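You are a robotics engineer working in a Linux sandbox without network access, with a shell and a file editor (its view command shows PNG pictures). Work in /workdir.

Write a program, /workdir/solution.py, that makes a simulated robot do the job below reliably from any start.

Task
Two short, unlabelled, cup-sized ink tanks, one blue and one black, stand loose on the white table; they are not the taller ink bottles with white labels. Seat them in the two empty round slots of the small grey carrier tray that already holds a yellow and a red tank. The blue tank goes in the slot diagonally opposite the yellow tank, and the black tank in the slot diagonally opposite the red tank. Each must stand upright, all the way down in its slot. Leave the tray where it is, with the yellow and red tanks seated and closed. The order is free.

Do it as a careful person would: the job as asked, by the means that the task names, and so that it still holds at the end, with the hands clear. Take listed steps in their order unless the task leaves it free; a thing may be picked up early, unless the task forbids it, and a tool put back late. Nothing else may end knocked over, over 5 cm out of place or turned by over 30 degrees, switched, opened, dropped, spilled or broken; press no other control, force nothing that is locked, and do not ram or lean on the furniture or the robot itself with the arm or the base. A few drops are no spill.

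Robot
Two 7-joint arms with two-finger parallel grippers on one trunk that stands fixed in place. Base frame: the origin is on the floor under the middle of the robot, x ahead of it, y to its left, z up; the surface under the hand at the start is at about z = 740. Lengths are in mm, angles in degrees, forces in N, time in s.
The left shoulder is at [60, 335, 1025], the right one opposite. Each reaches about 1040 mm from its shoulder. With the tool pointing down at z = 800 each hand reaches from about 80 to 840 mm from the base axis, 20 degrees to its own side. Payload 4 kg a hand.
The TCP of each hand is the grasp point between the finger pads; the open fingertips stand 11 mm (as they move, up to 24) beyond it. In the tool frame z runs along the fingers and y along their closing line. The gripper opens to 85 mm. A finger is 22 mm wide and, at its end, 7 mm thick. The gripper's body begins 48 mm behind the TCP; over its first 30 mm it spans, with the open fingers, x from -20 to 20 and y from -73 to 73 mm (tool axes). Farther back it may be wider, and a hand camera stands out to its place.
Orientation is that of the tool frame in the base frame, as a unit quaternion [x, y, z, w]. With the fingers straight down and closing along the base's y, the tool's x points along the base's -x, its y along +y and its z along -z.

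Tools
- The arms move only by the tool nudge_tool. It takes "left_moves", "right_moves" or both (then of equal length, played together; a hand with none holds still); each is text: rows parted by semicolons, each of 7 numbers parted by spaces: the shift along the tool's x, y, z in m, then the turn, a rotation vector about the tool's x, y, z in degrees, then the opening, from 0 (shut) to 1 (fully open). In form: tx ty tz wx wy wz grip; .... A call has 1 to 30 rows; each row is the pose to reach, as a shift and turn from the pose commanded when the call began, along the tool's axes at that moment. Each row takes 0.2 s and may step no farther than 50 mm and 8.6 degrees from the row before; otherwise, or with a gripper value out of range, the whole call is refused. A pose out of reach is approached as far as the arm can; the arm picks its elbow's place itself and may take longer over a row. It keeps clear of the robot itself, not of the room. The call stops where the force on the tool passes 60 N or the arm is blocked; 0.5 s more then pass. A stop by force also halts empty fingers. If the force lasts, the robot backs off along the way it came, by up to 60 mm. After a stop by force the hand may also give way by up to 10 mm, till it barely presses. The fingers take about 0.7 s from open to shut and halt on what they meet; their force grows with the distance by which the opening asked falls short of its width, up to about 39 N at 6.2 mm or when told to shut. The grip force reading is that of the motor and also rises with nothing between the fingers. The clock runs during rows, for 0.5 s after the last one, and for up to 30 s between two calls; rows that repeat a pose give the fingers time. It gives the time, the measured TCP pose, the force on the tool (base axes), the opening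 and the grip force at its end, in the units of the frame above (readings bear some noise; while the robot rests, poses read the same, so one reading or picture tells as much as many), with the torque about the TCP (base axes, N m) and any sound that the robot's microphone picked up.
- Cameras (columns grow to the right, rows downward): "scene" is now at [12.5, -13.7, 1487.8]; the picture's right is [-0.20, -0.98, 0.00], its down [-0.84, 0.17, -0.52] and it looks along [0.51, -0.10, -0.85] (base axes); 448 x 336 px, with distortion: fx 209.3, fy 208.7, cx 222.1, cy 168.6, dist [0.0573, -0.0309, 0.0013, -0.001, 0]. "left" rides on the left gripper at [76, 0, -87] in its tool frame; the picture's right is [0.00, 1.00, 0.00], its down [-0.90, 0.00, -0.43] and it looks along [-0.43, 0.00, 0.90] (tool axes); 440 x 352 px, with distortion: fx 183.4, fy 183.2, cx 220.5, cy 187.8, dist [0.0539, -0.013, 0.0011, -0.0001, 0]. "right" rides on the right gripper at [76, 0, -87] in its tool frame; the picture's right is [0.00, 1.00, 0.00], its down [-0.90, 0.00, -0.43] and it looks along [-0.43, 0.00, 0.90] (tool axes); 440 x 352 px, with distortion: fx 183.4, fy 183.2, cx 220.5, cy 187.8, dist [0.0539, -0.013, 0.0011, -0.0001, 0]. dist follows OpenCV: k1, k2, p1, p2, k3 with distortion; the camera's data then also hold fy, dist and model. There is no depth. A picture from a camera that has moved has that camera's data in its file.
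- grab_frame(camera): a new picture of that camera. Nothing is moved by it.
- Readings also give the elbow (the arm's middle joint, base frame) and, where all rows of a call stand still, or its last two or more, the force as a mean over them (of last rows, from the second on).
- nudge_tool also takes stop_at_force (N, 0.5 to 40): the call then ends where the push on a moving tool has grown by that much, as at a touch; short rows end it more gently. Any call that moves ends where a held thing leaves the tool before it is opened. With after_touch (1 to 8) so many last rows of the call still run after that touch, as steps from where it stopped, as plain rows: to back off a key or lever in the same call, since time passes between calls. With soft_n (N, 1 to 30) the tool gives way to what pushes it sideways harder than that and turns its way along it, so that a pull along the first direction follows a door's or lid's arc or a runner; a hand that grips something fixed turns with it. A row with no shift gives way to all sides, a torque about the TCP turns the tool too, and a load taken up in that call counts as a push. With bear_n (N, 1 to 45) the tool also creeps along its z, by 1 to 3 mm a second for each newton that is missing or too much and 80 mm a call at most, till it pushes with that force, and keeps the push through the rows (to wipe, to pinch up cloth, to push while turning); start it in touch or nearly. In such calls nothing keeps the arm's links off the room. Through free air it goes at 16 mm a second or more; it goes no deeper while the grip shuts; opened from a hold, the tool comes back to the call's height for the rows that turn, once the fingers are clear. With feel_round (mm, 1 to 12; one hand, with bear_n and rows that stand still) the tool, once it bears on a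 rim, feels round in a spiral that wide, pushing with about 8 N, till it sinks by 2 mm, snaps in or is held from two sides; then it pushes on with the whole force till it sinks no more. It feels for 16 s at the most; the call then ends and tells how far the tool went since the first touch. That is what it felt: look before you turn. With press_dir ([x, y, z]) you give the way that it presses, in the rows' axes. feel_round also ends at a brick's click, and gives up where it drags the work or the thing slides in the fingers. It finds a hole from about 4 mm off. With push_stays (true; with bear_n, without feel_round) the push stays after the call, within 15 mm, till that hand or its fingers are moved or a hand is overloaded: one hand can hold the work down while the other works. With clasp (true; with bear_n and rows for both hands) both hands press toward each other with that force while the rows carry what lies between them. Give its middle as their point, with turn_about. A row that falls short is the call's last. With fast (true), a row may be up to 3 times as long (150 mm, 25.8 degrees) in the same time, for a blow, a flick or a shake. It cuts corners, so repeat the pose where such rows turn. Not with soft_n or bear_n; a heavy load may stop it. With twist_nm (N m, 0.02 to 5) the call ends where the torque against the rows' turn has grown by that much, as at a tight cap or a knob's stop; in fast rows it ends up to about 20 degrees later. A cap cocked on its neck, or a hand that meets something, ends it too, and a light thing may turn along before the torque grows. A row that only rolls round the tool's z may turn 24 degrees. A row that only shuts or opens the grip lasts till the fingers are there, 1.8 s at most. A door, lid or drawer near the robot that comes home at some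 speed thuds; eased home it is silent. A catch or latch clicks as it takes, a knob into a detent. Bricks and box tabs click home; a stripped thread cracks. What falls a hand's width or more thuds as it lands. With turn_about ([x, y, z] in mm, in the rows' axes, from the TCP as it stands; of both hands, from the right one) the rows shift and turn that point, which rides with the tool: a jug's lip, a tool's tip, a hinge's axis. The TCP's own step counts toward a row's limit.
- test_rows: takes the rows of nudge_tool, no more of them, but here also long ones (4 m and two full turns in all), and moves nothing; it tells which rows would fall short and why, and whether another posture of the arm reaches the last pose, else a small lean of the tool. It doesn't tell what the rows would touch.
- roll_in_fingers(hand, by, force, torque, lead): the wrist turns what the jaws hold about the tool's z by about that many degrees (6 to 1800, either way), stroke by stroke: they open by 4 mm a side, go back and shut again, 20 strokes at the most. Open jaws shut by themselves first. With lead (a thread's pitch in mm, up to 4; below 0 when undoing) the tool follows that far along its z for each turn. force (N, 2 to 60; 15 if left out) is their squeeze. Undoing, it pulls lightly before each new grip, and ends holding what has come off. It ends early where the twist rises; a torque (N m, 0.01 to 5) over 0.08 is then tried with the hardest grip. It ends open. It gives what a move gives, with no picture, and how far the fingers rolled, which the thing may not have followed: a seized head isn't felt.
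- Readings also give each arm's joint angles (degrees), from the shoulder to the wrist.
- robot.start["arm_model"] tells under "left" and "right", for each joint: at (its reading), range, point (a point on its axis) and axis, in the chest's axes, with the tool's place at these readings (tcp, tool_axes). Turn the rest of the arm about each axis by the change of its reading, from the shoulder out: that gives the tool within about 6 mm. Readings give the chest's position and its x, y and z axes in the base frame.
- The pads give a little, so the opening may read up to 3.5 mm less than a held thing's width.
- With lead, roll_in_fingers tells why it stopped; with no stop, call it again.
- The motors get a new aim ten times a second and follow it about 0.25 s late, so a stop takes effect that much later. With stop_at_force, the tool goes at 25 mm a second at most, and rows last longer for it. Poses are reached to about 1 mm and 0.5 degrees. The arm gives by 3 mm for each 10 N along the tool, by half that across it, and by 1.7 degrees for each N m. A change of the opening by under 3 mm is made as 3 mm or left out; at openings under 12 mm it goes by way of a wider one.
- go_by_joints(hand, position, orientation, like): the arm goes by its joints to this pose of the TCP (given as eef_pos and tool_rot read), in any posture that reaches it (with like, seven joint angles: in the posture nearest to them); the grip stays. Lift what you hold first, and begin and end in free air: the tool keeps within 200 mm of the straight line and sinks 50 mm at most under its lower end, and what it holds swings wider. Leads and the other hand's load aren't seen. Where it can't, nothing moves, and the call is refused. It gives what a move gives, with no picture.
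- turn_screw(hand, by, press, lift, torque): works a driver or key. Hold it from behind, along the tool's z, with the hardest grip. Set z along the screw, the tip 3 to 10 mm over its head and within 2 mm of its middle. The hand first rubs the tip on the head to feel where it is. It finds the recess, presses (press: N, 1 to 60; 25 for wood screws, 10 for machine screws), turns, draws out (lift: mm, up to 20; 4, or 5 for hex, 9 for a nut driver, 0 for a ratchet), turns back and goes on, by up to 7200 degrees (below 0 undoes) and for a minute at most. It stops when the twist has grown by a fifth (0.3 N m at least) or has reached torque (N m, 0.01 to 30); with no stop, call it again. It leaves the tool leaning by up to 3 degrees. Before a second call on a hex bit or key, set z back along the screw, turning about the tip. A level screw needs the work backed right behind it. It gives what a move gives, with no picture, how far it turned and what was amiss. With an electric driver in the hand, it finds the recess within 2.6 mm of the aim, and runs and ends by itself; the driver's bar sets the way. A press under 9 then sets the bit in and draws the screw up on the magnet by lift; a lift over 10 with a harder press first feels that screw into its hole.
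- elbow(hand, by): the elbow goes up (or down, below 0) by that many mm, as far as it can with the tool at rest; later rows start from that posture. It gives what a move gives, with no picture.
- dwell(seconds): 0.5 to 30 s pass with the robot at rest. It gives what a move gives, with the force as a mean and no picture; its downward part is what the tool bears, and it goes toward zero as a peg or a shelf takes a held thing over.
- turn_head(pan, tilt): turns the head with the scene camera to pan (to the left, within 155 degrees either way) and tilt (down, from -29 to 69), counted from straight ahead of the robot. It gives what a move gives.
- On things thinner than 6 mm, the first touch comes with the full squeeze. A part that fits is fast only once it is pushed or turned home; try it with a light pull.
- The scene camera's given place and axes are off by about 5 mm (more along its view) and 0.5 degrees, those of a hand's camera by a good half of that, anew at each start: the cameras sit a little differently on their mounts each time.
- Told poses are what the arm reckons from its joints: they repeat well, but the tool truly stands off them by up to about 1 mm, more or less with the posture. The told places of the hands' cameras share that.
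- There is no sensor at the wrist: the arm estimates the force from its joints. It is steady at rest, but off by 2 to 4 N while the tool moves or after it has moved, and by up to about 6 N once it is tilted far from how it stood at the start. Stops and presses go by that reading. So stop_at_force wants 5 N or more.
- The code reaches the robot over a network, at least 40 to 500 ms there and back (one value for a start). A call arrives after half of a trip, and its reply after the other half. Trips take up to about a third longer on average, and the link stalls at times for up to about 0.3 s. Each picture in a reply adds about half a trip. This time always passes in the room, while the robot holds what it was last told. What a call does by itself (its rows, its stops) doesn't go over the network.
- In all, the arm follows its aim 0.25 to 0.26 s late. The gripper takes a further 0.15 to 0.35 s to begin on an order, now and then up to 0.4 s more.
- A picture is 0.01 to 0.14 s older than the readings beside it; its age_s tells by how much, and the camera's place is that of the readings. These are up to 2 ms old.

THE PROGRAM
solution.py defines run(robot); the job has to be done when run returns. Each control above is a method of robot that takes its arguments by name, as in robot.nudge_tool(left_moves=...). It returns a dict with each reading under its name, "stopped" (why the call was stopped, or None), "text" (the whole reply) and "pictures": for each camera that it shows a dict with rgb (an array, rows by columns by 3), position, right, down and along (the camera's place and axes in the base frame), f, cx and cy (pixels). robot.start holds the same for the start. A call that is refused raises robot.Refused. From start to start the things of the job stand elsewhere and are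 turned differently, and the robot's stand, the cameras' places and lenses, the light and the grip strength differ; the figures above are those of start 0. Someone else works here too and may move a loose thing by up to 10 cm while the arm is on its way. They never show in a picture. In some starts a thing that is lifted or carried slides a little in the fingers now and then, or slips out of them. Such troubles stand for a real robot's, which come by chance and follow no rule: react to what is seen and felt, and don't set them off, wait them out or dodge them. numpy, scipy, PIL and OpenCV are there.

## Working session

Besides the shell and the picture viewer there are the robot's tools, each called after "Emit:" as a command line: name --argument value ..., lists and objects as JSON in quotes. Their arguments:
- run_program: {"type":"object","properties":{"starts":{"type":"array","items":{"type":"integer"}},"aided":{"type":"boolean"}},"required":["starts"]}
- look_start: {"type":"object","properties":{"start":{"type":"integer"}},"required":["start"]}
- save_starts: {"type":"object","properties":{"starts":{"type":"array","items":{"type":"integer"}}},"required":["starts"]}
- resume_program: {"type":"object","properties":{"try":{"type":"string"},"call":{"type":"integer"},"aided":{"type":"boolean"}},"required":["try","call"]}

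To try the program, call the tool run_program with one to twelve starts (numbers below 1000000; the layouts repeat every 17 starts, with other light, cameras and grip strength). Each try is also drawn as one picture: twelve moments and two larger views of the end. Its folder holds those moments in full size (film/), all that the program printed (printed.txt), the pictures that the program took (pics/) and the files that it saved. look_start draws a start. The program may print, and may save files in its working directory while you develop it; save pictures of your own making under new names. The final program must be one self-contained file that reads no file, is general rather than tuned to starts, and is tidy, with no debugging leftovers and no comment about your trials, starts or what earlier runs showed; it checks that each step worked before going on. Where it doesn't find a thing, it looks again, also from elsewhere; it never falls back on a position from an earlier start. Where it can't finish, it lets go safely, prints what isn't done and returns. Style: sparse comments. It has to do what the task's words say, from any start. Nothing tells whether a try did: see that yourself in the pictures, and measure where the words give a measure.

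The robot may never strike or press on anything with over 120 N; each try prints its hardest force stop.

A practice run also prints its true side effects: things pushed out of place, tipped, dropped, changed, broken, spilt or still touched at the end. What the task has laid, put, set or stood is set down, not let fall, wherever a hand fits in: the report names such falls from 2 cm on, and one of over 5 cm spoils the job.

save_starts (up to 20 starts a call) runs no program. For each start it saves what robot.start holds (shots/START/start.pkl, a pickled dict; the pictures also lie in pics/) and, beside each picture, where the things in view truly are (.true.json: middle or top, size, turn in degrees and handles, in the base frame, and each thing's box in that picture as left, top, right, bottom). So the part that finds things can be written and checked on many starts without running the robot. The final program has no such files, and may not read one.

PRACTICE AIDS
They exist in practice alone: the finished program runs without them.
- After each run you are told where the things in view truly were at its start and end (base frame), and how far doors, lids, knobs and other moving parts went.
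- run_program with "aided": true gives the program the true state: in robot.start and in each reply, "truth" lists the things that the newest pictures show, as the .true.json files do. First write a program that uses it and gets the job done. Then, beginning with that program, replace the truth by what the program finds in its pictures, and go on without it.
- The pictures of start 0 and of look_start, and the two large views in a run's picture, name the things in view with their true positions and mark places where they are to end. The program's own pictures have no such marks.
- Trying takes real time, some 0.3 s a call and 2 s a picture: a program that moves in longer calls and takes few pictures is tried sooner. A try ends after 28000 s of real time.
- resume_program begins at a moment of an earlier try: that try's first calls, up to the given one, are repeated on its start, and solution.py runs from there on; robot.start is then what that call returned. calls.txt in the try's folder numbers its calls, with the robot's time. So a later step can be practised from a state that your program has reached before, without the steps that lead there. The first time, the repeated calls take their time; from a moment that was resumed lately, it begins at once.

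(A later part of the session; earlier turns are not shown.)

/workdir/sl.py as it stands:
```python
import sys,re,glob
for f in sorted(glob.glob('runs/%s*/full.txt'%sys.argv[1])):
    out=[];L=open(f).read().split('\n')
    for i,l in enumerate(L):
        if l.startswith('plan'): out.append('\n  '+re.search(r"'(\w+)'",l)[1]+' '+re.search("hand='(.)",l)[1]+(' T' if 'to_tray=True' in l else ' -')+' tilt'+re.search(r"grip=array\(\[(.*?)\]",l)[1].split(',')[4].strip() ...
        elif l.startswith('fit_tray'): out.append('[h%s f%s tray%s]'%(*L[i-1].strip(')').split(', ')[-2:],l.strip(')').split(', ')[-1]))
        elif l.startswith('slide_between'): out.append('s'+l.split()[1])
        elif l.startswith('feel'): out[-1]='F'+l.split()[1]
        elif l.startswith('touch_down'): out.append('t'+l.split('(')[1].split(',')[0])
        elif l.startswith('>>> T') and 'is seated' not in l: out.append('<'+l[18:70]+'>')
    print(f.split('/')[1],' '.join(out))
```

Emit:
run_program --starts '[100,101,102,103,104,105,106,107,108,109,110,111]'

```text
start 100: the program ran to its end; ended at 367 s after 203 calls; force stops 0; side effects: none; picture: runs/029_start100/film.png
truly, at the start (base frame, mm): sealed cyan ink tank middle [729.0, 287.0, 782.0], turned 4.0 degrees; cyan tank seat top [823.0, -22.0, 743.0], turned -90.0 degrees; sealed black ink tank middle [594.0, -38.0, 782.0], turned -31.0 degrees; black tank seat top [778.0, -22.0, 743.0], turned -90.0 degrees; yellow tank stopper middle [777.0, 22.0, 825.0], turned -90.0 degrees
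truly, at the end (base frame, mm): sealed cyan ink tank middle [823.0, -22.0, 785.0], turned 18.0 degrees; cyan tank seat top [823.0, -22.0, 743.0], turned -90.0 degrees; sealed black ink tank middle [779.0, -22.0, 785.0], turned 0.0 degrees; black tank seat top [778.0, -22.0, 743.0], turned -90.0 degrees
truly, parts that move: stop key slides from 0 (shut) to 1 (open) mm: -0 at the start, -0 to -0 on the way, -0 at the end; start key slides from 0 (shut) to 1 (open) mm: -0 at the start, -0 to -0 on the way, -0 at the end; menu key slides from 0 (shut) to 1 (open) mm: -0 at the start, -0 to -0 on the way, -0 at the end; ink key slides from 0 (shut) to 1 (open) mm: -0 at the start, -0 to -0 on the way, -0 at the end; back key slides from 0 (shut) to 1 (open) mm: -0 at the start, -0 to -0 on the way, -0 at the end; plus key slides from 0 (shut) to 1 (open) mm: -0 at the start, -0 to -0 on the way, -0 at the end; computer power button slides from 0 (shut) to 2 (open) mm: -0 at the start, -0 to -0 on the way, -0 at the end; mouse button slides from 0 (shut) to 1 (open) mm: -0 at the start, -0 to -0 on the way, -0 at the end
The blue tank is seated.
The black tank is seated.

start 101: the program ran to its end; ended at 569 s after 312 calls; force stops 0; side effects: none; picture: runs/029_start101/film.png
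truly, at the start (base frame, mm): sealed cyan ink tank middle [583.0, 59.0, 782.0], turned -13.0 degrees; cyan tank seat top [773.0, -22.0, 743.0], turned -90.0 degrees; sealed black ink tank middle [647.0, -9.0, 782.0], turned -168.0 degrees; black tank seat top [728.0, -22.0, 743.0], turned -90.0 degrees; ink tube middle [776.0, 148.0, 821.0]; yellow tank stopper middle [727.0, 22.0, 825.0], turned -90.0 degrees; yellow ink tank middle [727.0, 22.0, 782.0], turned -90.0 degrees; magenta ink tank middle [773.0, 22.0, 782.0], turned -90.0 degrees; funnel middle [775.0, -265.0, 769.0], turned -70.0 degrees; ink tank holder middle [750.0, 0.0, 746.0], turned -90.0 degrees
truly, at the end (base frame, mm): sealed cyan ink tank middle [773.0, -22.0, 785.0], turned -20.0 degrees; cyan tank seat top [773.0, -22.0, 743.0], turned -90.0 degrees; sealed black ink tank middle [728.0, -22.0, 785.0], turned 173.0 degrees; black tank seat top [728.0, -22.0, 743.0], turned -90.0 degrees; spray bottle trigger middle [755.0, 637.0, 965.0], turned to -0.0 degrees (shut 0.0, open 20.0); spray bottle middle [755.0, 600.0, 875.0], turned -90.0 degrees; waste ink beaker middle [770.0, -465.0, 778.0], turned -90.0 degrees; index card middle [650.0, 700.0, 740.0], turned -5.0 degrees
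truly, parts that move: spray bottle trigger turns from 0 (shut) to 20 (open) degrees: -0 at the start, -0 to -0 on the way, -0 at the end; scan key slides from 0 (shut) to 1 (open) mm: -0 at the start, -0 to -0 on the way, -0 at the end; control panel turns from 0 (shut) to 72 (open) degrees: 57 at the start, 57 to 57 on the way, 57 at the end; copy key slides from 0 (shut) to 1 (open) mm: -0 at the start, -0 to -0 on the way, -0 at the end; output tray slides from 0 (shut) to 160 (open) mm: 160 at the start, 160 to 160 on the way, 160 at the end; computer power button slides from 0 (shut) to 2 (open) mm: -0 at the start, -0 to -0 on the way, -0 at the end; mouse button slides from 0 (shut) to 1 (open) mm: -0 at the start, -0 to -0 on the way, -0 at the end
Trying again: the tank slipped
Trying again: the tank slipped
Trying again: the tank slipped
The blue tank is seated.
The black tank is seated.

start 102: the program ran to its end; ended at 278 s after 170 calls; force stops 0; side effects: none; picture: runs/029_start102/film.png
truly, at the start (base frame, mm): sealed cyan ink tank middle [578.0, 43.0, 782.0], turned 94.0 degrees; cyan tank seat top [773.0, -72.0, 743.0], turned -90.0 degrees; sealed black ink tank middle [564.0, -167.0, 782.0], turned 131.0 degrees; black tank seat top [728.0, -72.0, 743.0], turned -90.0 degrees; yellow tank stopper middle [727.0, -28.0, 825.0], turned -90.0 degrees; air filter middle [739.0, -38.0, 830.0], turned -90.0 degrees; ink tube middle [776.0, 98.0, 821.0]; air filter middle [761.0, -38.0, 830.0], turned -90.0 degrees; yellow ink tank middle [727.0, -28.0, 782.0], turned -90.0 degrees; magenta tank stopper middle [773.0, -28.0, 825.0], turned -90.0 degrees; magenta ink tank middle [773.0, -28.0, 782.0], turned -90.0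 degrees
truly, at the end (base frame, mm): sealed cyan ink tank middle [773.0, -72.0, 785.0], turned 96.0 degrees; cyan tank seat top [773.0, -72.0, 743.0], turned -90.0 degrees; sealed black ink tank middle [728.0, -71.0, 785.0], turned 171.0 degrees; black tank seat top [728.0, -72.0, 743.0], turned -90.0 degrees; spray bottle trigger middle [755.0, 587.0, 965.0], turned to -0.0 degrees (shut 0.0, open 20.0); spray bottle middle [755.0, 550.0, 875.0], turned -90.0 degrees; index card middle [650.0, 650.0, 740.0], turned -5.0 degrees; waste ink beaker middle [770.0, -515.0, 778.0], turned -90.0 degrees; funnel middle [775.0, -315.0, 769.0], turned -70.0 degrees
truly, parts that move: spray bottle trigger turns from 0 (shut) to 20 (open) degrees: -0 at the start, -0 to -0 on the way, -0 at the end; control panel turns from 0 (shut) to 72 (open) degrees: 57 at the start, 57 to 57 on the way, 57 at the end; output tray slides from 0 (shut) to 160 (open) mm: 160 at the start, 160 to 160 on the way, 160 at the end; computer power button slides from 0 (shut) to 2 (open) mm: -0 at the start, -0 to -0 on the way, -0 at the end; mouse button slides from 0 (shut) to 1 (open) mm: -0 at the start, -0 to -0 on the way, -0 at the end; escape key slides from 0 (shut) to 2 (open) mm: -0 at the start, -0 to -0 on the way, -0 at the end
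The blue tank is seated.
The black tank is seated.

start 103: the program ran to its end; ended at 306 s after 190 calls; force stops 0; side effects: none; picture: runs/029_start103/film.png
truly, at the start (base frame, mm): sealed cyan ink tank middle [543.0, 117.0, 782.0], turned -86.0 degrees; cyan tank seat top [822.0, -72.0, 743.0], turned -90.0 degrees; sealed black ink tank middle [665.0, -137.0, 782.0], turned 23.0 degrees; black tank seat top [777.0, -72.0, 743.0], turned -90.0 degrees
truly, at the end (base frame, mm): sealed cyan ink tank middle [823.0, -72.0, 785.0], turned -87.0 degrees; cyan tank seat top [823.0, -72.0, 743.0], turned -90.0 degrees; sealed black ink tank middle [778.0, -72.0, 785.0], turned 77.0 degrees; black tank seat top [778.0, -72.0, 743.0], turned -90.0 degrees; spray bottle trigger middle [805.0, 586.0, 965.0], turned to -0.0 degrees (shut 0.0, open 20.0); spray bottle middle [805.0, 550.0, 875.0], turned -90.0 degrees; index card middle [700.0, 650.0, 740.0], turned -5.0 degrees
truly, parts that move: spray bottle trigger turns from 0 (shut) to 20 (open) degrees: -0 at the start, -0 to -0 on the way, -0 at the end; control panel turns from 0 (shut) to 72 (open) degrees: 57 at the start, 57 to 57 on the way, 57 at the end; computer power button slides from 0 (shut) to 2 (open) mm: -0 at the start, -0 to -0 on the way, -0 at the end; mouse button slides from 0 (shut) to 1 (open) mm: -0 at the start, -0 to -0 on the way, -0 at the end; output tray slides from 0 (shut) to 160 (open) mm: 160 at the start, 160 to 160 on the way, 160 at the end; escape key slides from 0 (shut) to 2 (open) mm: -0 at the start, -0 to -0 on the way, -0 at the end
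The blue tank is seated.
The black tank is seated.

start 104: the program ran to its end; ended at 303 s after 173 calls; force stops 0; side effects: none; picture: runs/029_start104/film.png
truly, at the start (base frame, mm): sealed cyan ink tank middle [677.0, -65.0, 782.0], turned 76.0 degrees; cyan tank seat top [823.0, -22.0, 743.0], turned -90.0 degrees; sealed black ink tank middle [519.0, -179.0, 782.0], turned -82.0 degrees; black tank seat top [778.0, -22.0, 743.0], turned -90.0 degrees; yellow tank stopper middle [777.0, 22.0, 825.0], turned -90.0 degrees; air filter middle [789.0, 12.0, 830.0], turned -90.0 degrees; ink tube middle [826.0, 148.0, 821.0]; yellow ink tank middle [777.0, 22.0, 782.0], turned -90.0 degrees; air filter middle [811.0, 12.0, 830.0], turned -90.0 degrees; magenta tank stopper middle [823.0, 22.0, 825.0], turned -90.0 degrees; magenta ink tank middle [823.0, 22.0, 782.0], turned -90.0 degrees; ink tank holder middle [800.0, 0.0, 746.0], turned -90.0 degrees
truly, at the end (base frame, mm): sealed cyan ink tank middle [823.0, -22.0, 785.0], turned 96.0 degrees; cyan tank seat top [823.0, -22.0, 743.0], turned -90.0 degrees; sealed black ink tank middle [778.0, -21.0, 785.0], turned -88.0 degrees; black tank seat top [778.0, -22.0, 743.0], turned -90.0 degrees
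truly, parts that move: control panel turns from 0 (shut) to 72 (open) degrees: 57 at the start, 57 to 57 on the way, 57 at the end; computer power button slides from 0 (shut) to 2 (open) mm: -0 at the start, -0 to -0 on the way, -0 at the end; mouse button slides from 0 (shut) to 1 (open) mm: -0 at the start, -0 to -0 on the way, -0 at the end; escape key slides from 0 (shut) to 2 (open) mm: -0 at the start, -0 to -0 on the way, -0 at the end
The blue tank is seated.
The black tank is seated.

start 105: the program ran to its end; ended at 292 s after 156 calls; force stops 0; side effects: none; picture: runs/029_start105/film.png
truly, at the start (base frame, mm): sealed cyan ink tank middle [599.0, -82.0, 782.0], turned -86.0 degrees; cyan tank seat top [773.0, -22.0, 743.0], turned -90.0 degrees; sealed black ink tank middle [690.0, -334.0, 782.0], turned -67.0 degrees; black tank seat top [728.0, -22.0, 743.0], turned -90.0 degrees; waste ink beaker middle [770.0, -465.0, 778.0], turned -90.0 degrees; funnel middle [775.0, -265.0, 769.0], turned -70.0 degrees; yellow tank stopper middle [727.0, 22.0, 825.0], turned -90.0 degrees; printer plug middle [800.0, -603.0, 778.0], turned -90.0 degrees; air filter middle [739.0, 12.0, 830.0], turned -90.0 degrees; cyan ink bottle middle [909.0, -327.0, 801.0], turned -92.0 degrees; magenta ink bottle middle [915.0, -389.0, 801.0], turned -84.0 degrees; yellow ink bottle middle [909.0, -451.0, 801.0], turned -76.0 degrees; air filter middle [761.0, 12.0, 830.0], turned -90.0 degrees; ink tube middle [776.0, 148.0, 821.0]; black ink bottle middle [915.0, -265.0, 801.0], turned -100.0 degrees; yellow ink tank middle [727.0, 22.0, 782.0], turned -90.0 degrees
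truly, at the end (base frame, mm): sealed cyan ink tank middle [773.0, -22.0, 785.0], turned -80.0 degrees; cyan tank seat top [773.0, -22.0, 743.0], turned -90.0 degrees; sealed black ink tank middle [728.0, -22.0, 785.0], turned -9.0 degrees; black tank seat top [728.0, -22.0, 743.0], turned -90.0 degrees; spray bottle middle [755.0, 600.0, 875.0], turned -90.0 degrees; waste ink beaker middle [770.0, -465.0, 778.0], turned -90.0 degrees; index card middle [650.0, 700.0, 740.0], turned -5.0 degrees
truly, parts that move: control panel turns from 0 (shut) to 72 (open) degrees: 57 at the start, 57 to 57 on the way, 57 at the end; output tray slides from 0 (shut) to 160 (open) mm: 160 at the start, 160 to 160 on the way, 160 at the end; computer power button slides from 0 (shut) to 2 (open) mm: -0 at the start, -0 to -0 on the way, -0 at the end; mouse button slides from 0 (shut) to 1 (open) mm: -0 at the start, -0 to -0 on the way, -0 at the end
The blue tank is seated.
The black tank is seated.

start 106: the program ran to its end; ended at 269 s after 162 calls; force stops 0; side effects: none; picture: runs/029_start106/film.png
truly, at the start (base frame, mm): sealed cyan ink tank middle [531.0, -9.0, 782.0], turned -131.0 degrees; cyan tank seat top [773.0, -22.0, 743.0], turned -90.0 degrees; sealed black ink tank middle [573.0, 61.0, 782.0], turned 136.0 degrees; black tank seat top [728.0, -22.0, 743.0], turned -90.0 degrees; ink tube middle [776.0, 148.0, 821.0]; yellow ink tank middle [727.0, 22.0, 782.0], turned -90.0 degrees; magenta ink tank middle [773.0, 22.0, 782.0], turned -90.0 degrees
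truly, at the end (base frame, mm): sealed cyan ink tank middle [773.0, -22.0, 785.0], turned -87.0 degrees; cyan tank seat top [773.0, -22.0, 743.0], turned -90.0 degrees; sealed black ink tank middle [728.0, -22.0, 785.0], turned 172.0 degrees; black tank seat top [728.0, -22.0, 743.0], turned -90.0 degrees; spray bottle middle [755.0, 600.0, 875.0], turned -90.0 degrees; waste ink beaker middle [770.0, -465.0, 778.0], turned -90.0 degrees; index card middle [650.0, 700.0, 740.0], turned -5.0 degrees
truly, parts that move: control panel turns from 0 (shut) to 72 (open) degrees: 57 at the start, 57 to 57 on the way, 57 at the end; output tray slides from 0 (shut) to 160 (open) mm: 160 at the start, 160 to 160 on the way, 160 at the end; computer power button slides from 0 (shut) to 2 (open) mm: -0 at the start, -0 to -0 on the way, -0 at the end; mouse button slides from 0 (shut) to 1 (open) mm: -0 at the start, -0 to -0 on the way, -0 at the end; escape key slides from 0 (shut) to 2 (open) mm: -0 at the start, -0 to -0 on the way, -0 at the end
The blue tank is seated.
The black tank is seated.

start 107: the program ran to its end; ended at 571 s after 332 calls; force stops 0; side effects: none; picture: runs/029_start107/film.png
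truly, at the start (base frame, mm): sealed cyan ink tank middle [794.0, 245.0, 782.0], turned 66.0 degrees; cyan tank seat top [872.0, -72.0, 743.0], turned -90.0 degrees; sealed black ink tank middle [748.0, -106.0, 782.0], turned -35.0 degrees; black tank seat top [827.0, -72.0, 743.0], turned -90.0 degrees
truly, at the end (base frame, mm): sealed cyan ink tank middle [873.0, -72.0, 785.0], turned 96.0 degrees; cyan tank seat top [873.0, -72.0, 743.0], turned -90.0 degrees; sealed black ink tank middle [828.0, -73.0, 785.0], turned 7.0 degrees; black tank seat top [828.0, -72.0, 743.0], turned -90.0 degrees
truly, parts that move: spray bottle trigger turns from 0 (shut) to 20 (open) degrees: -0 at the start, -0 to -0 on the way, -0 at the end; mouse button slides from 0 (shut) to 1 (open) mm: -0 at the start, -0 to -0 on the way, -0 at the end; control panel turns from 0 (shut) to 72 (open) degrees: 57 at the start, 57 to 57 on the way, 57 at the end; computer power button slides from 0 (shut) to 2 (open) mm: -0 at the start, -0 to -0 on the way, -0 at the end; tab key slides from 0 (shut) to 2 (open) mm: -0 at the start, -0 to -0 on the way, -0 at the end; output tray slides from 0 (shut) to 160 (open) mm: 160 at the start, 160 to 160 on the way, 160 at the end; scan key slides from 0 (shut) to 1 (open) mm: -0 at the start, -0 to -0 on the way, -0 at the end; power key slides from 0 (shut) to 1 (open) mm: -0 at the start, -0 to -0 on the way, -0 at the end
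Trying again: the tank slipped
Trying again: the right hand met something
Trying again: the tank slipped
Trying again: the tank slipped
The blue tank is seated.
The black tank is seated.

start 108: the program ran to its end; ended at 450 s after 247 calls; force stops 0; side effects: none; picture: runs/029_start108/film.png
truly, at the start (base frame, mm): sealed cyan ink tank middle [682.0, 395.0, 782.0], turned 177.0 degrees; cyan tank seat top [873.0, 28.0, 743.0], turned -90.0 degrees; sealed black ink tank middle [757.0, -26.0, 782.0], turned -139.0 degrees; black tank seat top [828.0, 28.0, 743.0], turned -90.0 degrees
truly, at the end (base frame, mm): sealed cyan ink tank middle [873.0, 28.0, 785.0], turned 103.0 degrees; cyan tank seat top [873.0, 28.0, 743.0], turned -90.0 degrees; sealed black ink tank middle [829.0, 28.0, 785.0], turned -94.0 degrees; black tank seat top [828.0, 28.0, 743.0], turned -90.0 degrees
truly, parts that move: mouse button slides from 0 (shut) to 1 (open) mm: -0 at the start, -0 to -0 on the way, -0 at the end; computer power button slides from 0 (shut) to 2 (open) mm: -0 at the start, -0 to -0 on the way, -0 at the end; control panel turns from 0 (shut) to 72 (open) degrees: 57 at the start, 57 to 57 on the way, 57 at the end; output tray slides from 0 (shut) to 160 (open) mm: 160 at the start, 160 to 160 on the way, 160 at the end; scan key slides from 0 (shut) to 1 (open) mm: -0 at the start, -0 to -0 on the way, -0 at the end; start key slides from 0 (shut) to 1 (open) mm: -0 at the start, -0 to -0 on the way, -0 at the end; stop key slides from 0 (shut) to 1 (open) mm: -0 at the start, -0 to -0 on the way, -0 at the end; feed key slides from 0 (shut) to 1 (open) mm: -0 at the start, -0 to -0 on the way, -0 at the end
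The blue tank is seated.
The black tank is seated.

start 109: the program ran to its end; ended at 316 s after 164 calls; force stops 0; side effects: none; picture: runs/029_start109/film.png
truly, at the start (base frame, mm): sealed cyan ink tank middle [667.0, 258.0, 782.0], turned -1.0 degrees; cyan tank seat top [823.0, 28.0, 743.0], turned -90.0 degrees; sealed black ink tank middle [538.0, -141.0, 782.0], turned 31.0 degrees; black tank seat top [778.0, 28.0, 743.0], turned -90.0 degrees; yellow tank stopper middle [778.0, 72.0, 825.0], turned -90.0 degrees; air filter middle [789.0, 62.0, 830.0], turned -90.0 degrees; ink tube middle [826.0, 198.0, 821.0]; yellow ink tank middle [778.0, 72.0, 782.0], turned -90.0 degrees; air filter middle [811.0, 62.0, 830.0], turned -90.0 degrees; magenta tank stopper middle [823.0, 72.0, 825.0], turned -90.0 degrees; magenta ink tank middle [823.0, 72.0, 782.0], turned -90.0 degrees; ink tank holder middle [800.0, 50.0, 746.0], turned -90.0 degrees
truly, at the end (base frame, mm): sealed cyan ink tank middle [823.0, 27.0, 785.0], turned 3.0 degrees; sealed black ink tank middle [778.0, 28.0, 785.0], turned 82.0 degrees; black tank seat top [778.0, 28.0, 743.0], turned -90.0 degrees
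truly, parts that move: control panel turns from 0 (shut) to 72 (open) degrees: 57 at the start, 57 to 57 on the way, 57 at the end; computer power button slides from 0 (shut) to 2 (open) mm: -0 at the start, -0 to -0 on the way, -0 at the end; mouse button slides from 0 (shut) to 1 (open) mm: -0 at the start, -0 to -0 on the way, -0 at the end; output tray slides from 0 (shut) to 160 (open) mm: 160 at the start, 160 to 160 on the way, 160 at the end; start key slides from 0 (shut) to 1 (open) mm: -0 at the start, -0 to -0 on the way, -0 at the end; stop key slides from 0 (shut) to 1 (open) mm: -0 at the start, -0 to -0 on the way, -0 at the end; feed key slides from 0 (shut) to 1 (open) mm: -0 at the start, -0 to -0 on the way, -0 at the end; ink key slides from 0 (shut) to 1 (open) mm: -0 at the start, -0 to -0 on the way, -0 at the end
The blue tank is seated.
The black tank is seated.

start 110: the program ran to its end; ended at 279 s after 176 calls; force stops 0; side effects: none; picture: runs/029_start110/film.png
truly, at the start (base frame, mm): sealed cyan ink tank middle [474.0, 114.0, 782.0], turned -33.0 degrees; cyan tank seat top [772.0, -72.0, 743.0], turned -90.0 degrees; sealed black ink tank middle [649.0, -351.0, 782.0], turned 146.0 degrees; black tank seat top [727.0, -72.0, 743.0], turned -90.0 degrees; funnel middle [775.0, -315.0, 769.0], turned -70.0 degrees; waste ink beaker middle [770.0, -515.0, 778.0], turned -90.0 degrees; air filter middle [739.0, -38.0, 830.0], turned -90.0 degrees; yellow tank stopper middle [727.0, -28.0, 825.0], turned -90.0 degrees; cyan bottle cap middle [909.0, -377.0, 858.0], turned -92.0 degrees; air filter middle [761.0, -38.0, 830.0], turned -90.0 degrees; black bottle cap middle [915.0, -315.0, 858.0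], turned -100.0 degrees; yellow ink tank middle [727.0, -28.0, 782.0], turned -90.0 degrees; magenta tank stopper middle [773.0, -28.0, 825.0], turned -90.0 degrees; magenta bottle cap middle [915.0, -439.0, 858.0], turned -84.0 degrees; cyan ink bottle middle [909.0, -377.0, 801.0], turned -92.0 degrees; black ink bottle middle [915.0, -315.0, 801.0], turned -100.0 degrees
truly, at the end (base frame, mm): sealed cyan ink tank middle [772.0, -72.0, 785.0], turned -90.0 degrees; cyan tank seat top [773.0, -72.0, 743.0], turned -90.0 degrees; sealed black ink tank middle [728.0, -71.0, 785.0], turned 180.0 degrees; black tank seat top [728.0, -72.0, 743.0], turned -90.0 degrees; spray bottle trigger middle [755.0, 587.0, 965.0], turned to -0.0 degrees (shut 0.0, open 20.0); spray bottle middle [755.0, 550.0, 875.0], turned -90.0 degrees; index card middle [650.0, 650.0, 740.0], turned -5.0 degrees; waste ink beaker middle [770.0, -515.0, 778.0], turned -90.0 degrees; funnel middle [775.0, -315.0, 769.0], turned -70.0 degrees
truly, parts that move: spray bottle trigger turns from 0 (shut) to 20 (open) degrees: -0 at the start, -0 to -0 on the way, -0 at the end; control panel turns from 0 (shut) to 72 (open) degrees: 57 at the start, 57 to 57 on the way, 57 at the end; output tray slides from 0 (shut) to 160 (open) mm: 160 at the start, 160 to 160 on the way, 160 at the end; computer power button slides from 0 (shut) to 2 (open) mm: -0 at the start, -0 to -0 on the way, -0 at the end; mouse button slides from 0 (shut) to 1 (open) mm: -0 at the start, -0 to -0 on the way, -0 at the end
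The blue tank is seated.
The black tank is seated.

start 111: the program ran to its end; ended at 387 s after 208 calls; force stops 0; side effects: none; picture: runs/029_start111/film.png
truly, at the start (base frame, mm): sealed cyan ink tank middle [591.0, 126.0, 782.0], turned 129.0 degrees; cyan tank seat top [872.0, -22.0, 743.0], turned -90.0 degrees; sealed black ink tank middle [756.0, 51.0, 782.0], turned 23.0 degrees; black tank seat top [827.0, -22.0, 743.0], turned -90.0 degrees
truly, at the end (base frame, mm): sealed cyan ink tank middle [873.0, -22.0, 785.0], turned 114.0 degrees; cyan tank seat top [873.0, -22.0, 743.0], turned -90.0 degrees; sealed black ink tank middle [829.0, -22.0, 785.0], turned 2.0 degrees; black tank seat top [828.0, -22.0, 743.0], turned -90.0 degrees
truly, parts that move: mouse button slides from 0 (shut) to 1 (open) mm: -0 at the start, -0 to -0 on the way, -0 at the end; control panel turns from 0 (shut) to 72 (open) degrees: 57 at the start, 57 to 57 on the way, 57 at the end; computer power button slides from 0 (shut) to 2 (open) mm: -0 at the start, -0 to -0 on the way, -0 at the end; output tray slides from 0 (shut) to 160 (open) mm: 160 at the start, 160 to 160 on the way, 160 at the end; escape key slides from 0 (shut) to 2 (open) mm: -0 at the start, -0 to -0 on the way, -0 at the end; start key slides from 0 (shut) to 1 (open) mm: -0 at the start, -0 to -0 on the way, -0 at the end
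Trying again: the tank slipped
Trying again: the tank slipped
The blue tank is seated.
The black tank is seated.
```

```bash
cd /workdir; ls runs/029_start107 runs/029_start107/film; cat runs/029_start107/printed.txt; sed -n 1,3p runs/029_start107/calls.txt | cut -c1-200; grep -n "go_by" runs/029_start107/calls.txt | cut -c1-80
```

```text
runs/029_start107:
calls.txt
film
film.png
pics
printed.txt
solution.py

runs/029_start107/film:
00_0s.png
01_27s.png
02_50s.png
03_82s.png
04_111s.png
05_143s.png
06_188s.png
07_237s.png
08_298s.png
09_389s.png
10_480s.png
11_571s.png
Trying again: the tank slipped
Trying again: the right hand met something
Trying again: the tank slipped
Trying again: the tank slipped
The blue tank is seated.
The black tank is seated.
1 8.6 s go_by_joints
2 15.1 s go_by_joints
3 16.0 s go_by_joints
1:1 8.6 s go_by_joints
2:2 15.1 s go_by_joints
3:3 16.0 s go_by_joints
10:10 26.5 s go_by_joints
60:60 106.7 s go_by_joints
70:70 127.6 s go_by_joints
91:91 167.1 s go_by_joints
92:92 167.9 s go_by_joints
102:102 193.8 s go_by_joints
119:119 225.5 s go_by_joints
120:120 226.3 s go_by_joints
127:127 236.7 s go_by_joints
137:137 258.2 s go_by_joints
147:147 276.4 s go_by_joints
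240:240 421.4 s go_by_joints
269:269 466.9 s go_by_joints
332:332 571.4 s go_by_joints
```

View /workdir/runs/029_start107/film.png

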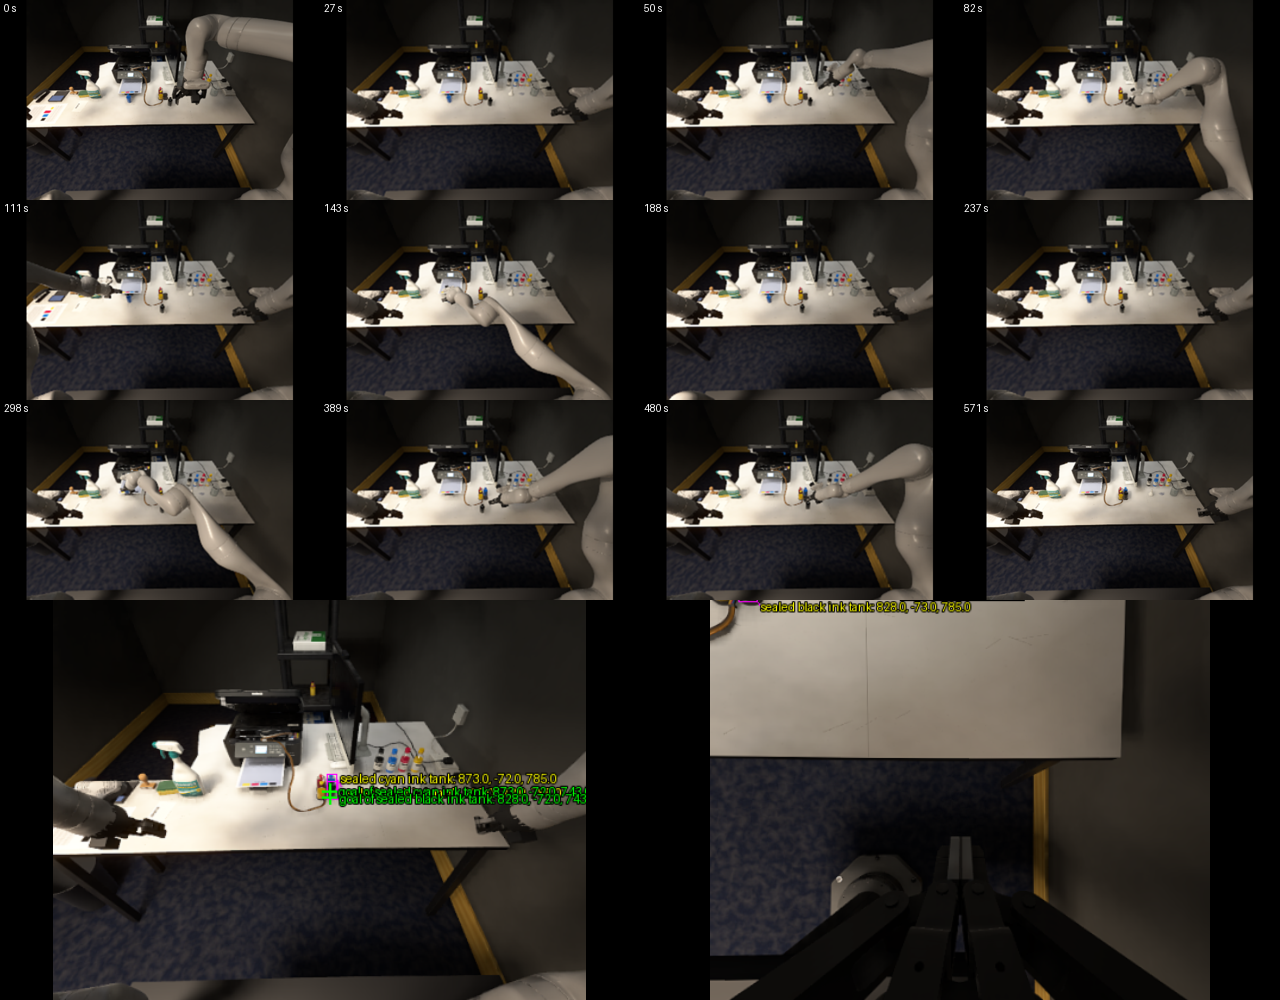

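```bash
cd /workdir && cmp solution.py final_v1.py && wc -l solution.py parts/* && cat build.sh s.sh lg.sh && ls; ls tries | tail -15
```

```text
  1225 solution.py
   166 parts/a_geom.py
   324 parts/b_vision.py
   254 parts/c_plan.py
   481 parts/d_job.py
    73 parts/z_dev.py
  2523 total
#!/bin/sh
# ./build.sh dev -> with logging wrapper; ./build.sh -> final
cd /workdir
cat parts/a_geom.py parts/b_vision.py parts/c_plan.py parts/d_job.py > solution.py
[ "$1" = dev ] && cat parts/z_dev.py >> solution.py
[ -n "$2" ] && cat "$2" >> solution.py
python3 -m py_compile solution.py && wc -l solution.py
python3 sl.py $1 | sed -E 's/s(-?[0-9.]+)\/0/\1\//g; s/ tilt45\.//; s/([0-9])\.0\//\1\//g; s/-0\//0\//g; s/ \[h[^]]*\]/ []/' | cut -c1-${W:-200}
#!/bin/sh
# lg.sh run [from] [to] : compact log of manipulation
grep -vE '^    #[0-9]+ ([0-9.]+ [lr] .*\]  *$|go_by|elbow|test_rows every)|^find_t|^still_there.*True' runs/$1/full.txt | sed -E 's/array//g; s/np.float64//g; s/ +/ /g; s/Tank\(p=//; s/lying=//; s/path=.*end=/end=/; s/ q \[[^]]*\]//; s/stopped in row ([0-9]+) .*force on the tool.*/TOUCH \1/; s/\.0([],)])/\1/g; s/[][(),]//g; s/'"'"'//g' | awk '/ pic /{k=$0; sub(/.* pic [0-9]+/,"",k); if(k==last) next; last=k} {print}' | cut -c1-${W:-150} | sed -n "${2:-1},${3:-400}p"
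__pycache__
base_exp.py
build.sh
cam.py
crop.py
doubt.py
ds.pkl
ds.py
e0.py
e1.py
e10.py
e11.py
e12.py
e13.py
e14.py
e15.py
e16.py
e17.py
e18.py
e19.py
e2.py
e20.py
e21.py
e3.py
e4.py
e5.py
e6.py
e7.py
e8.py
e9.py
ev.py
final_v1.py
kin.py
knock.py
lay.py
lg.sh
m1.png
m2.png
mont.py
mounts.pkl
moved.py
p1.py
pairs.pkl
pairs2.pkl
parts
parts_old
pics
runs
s.sh
shots
sl.py
slides.py
solution.py
start0
sub.py
vw.pyls: cannot access 'tries': No such file or directory
```

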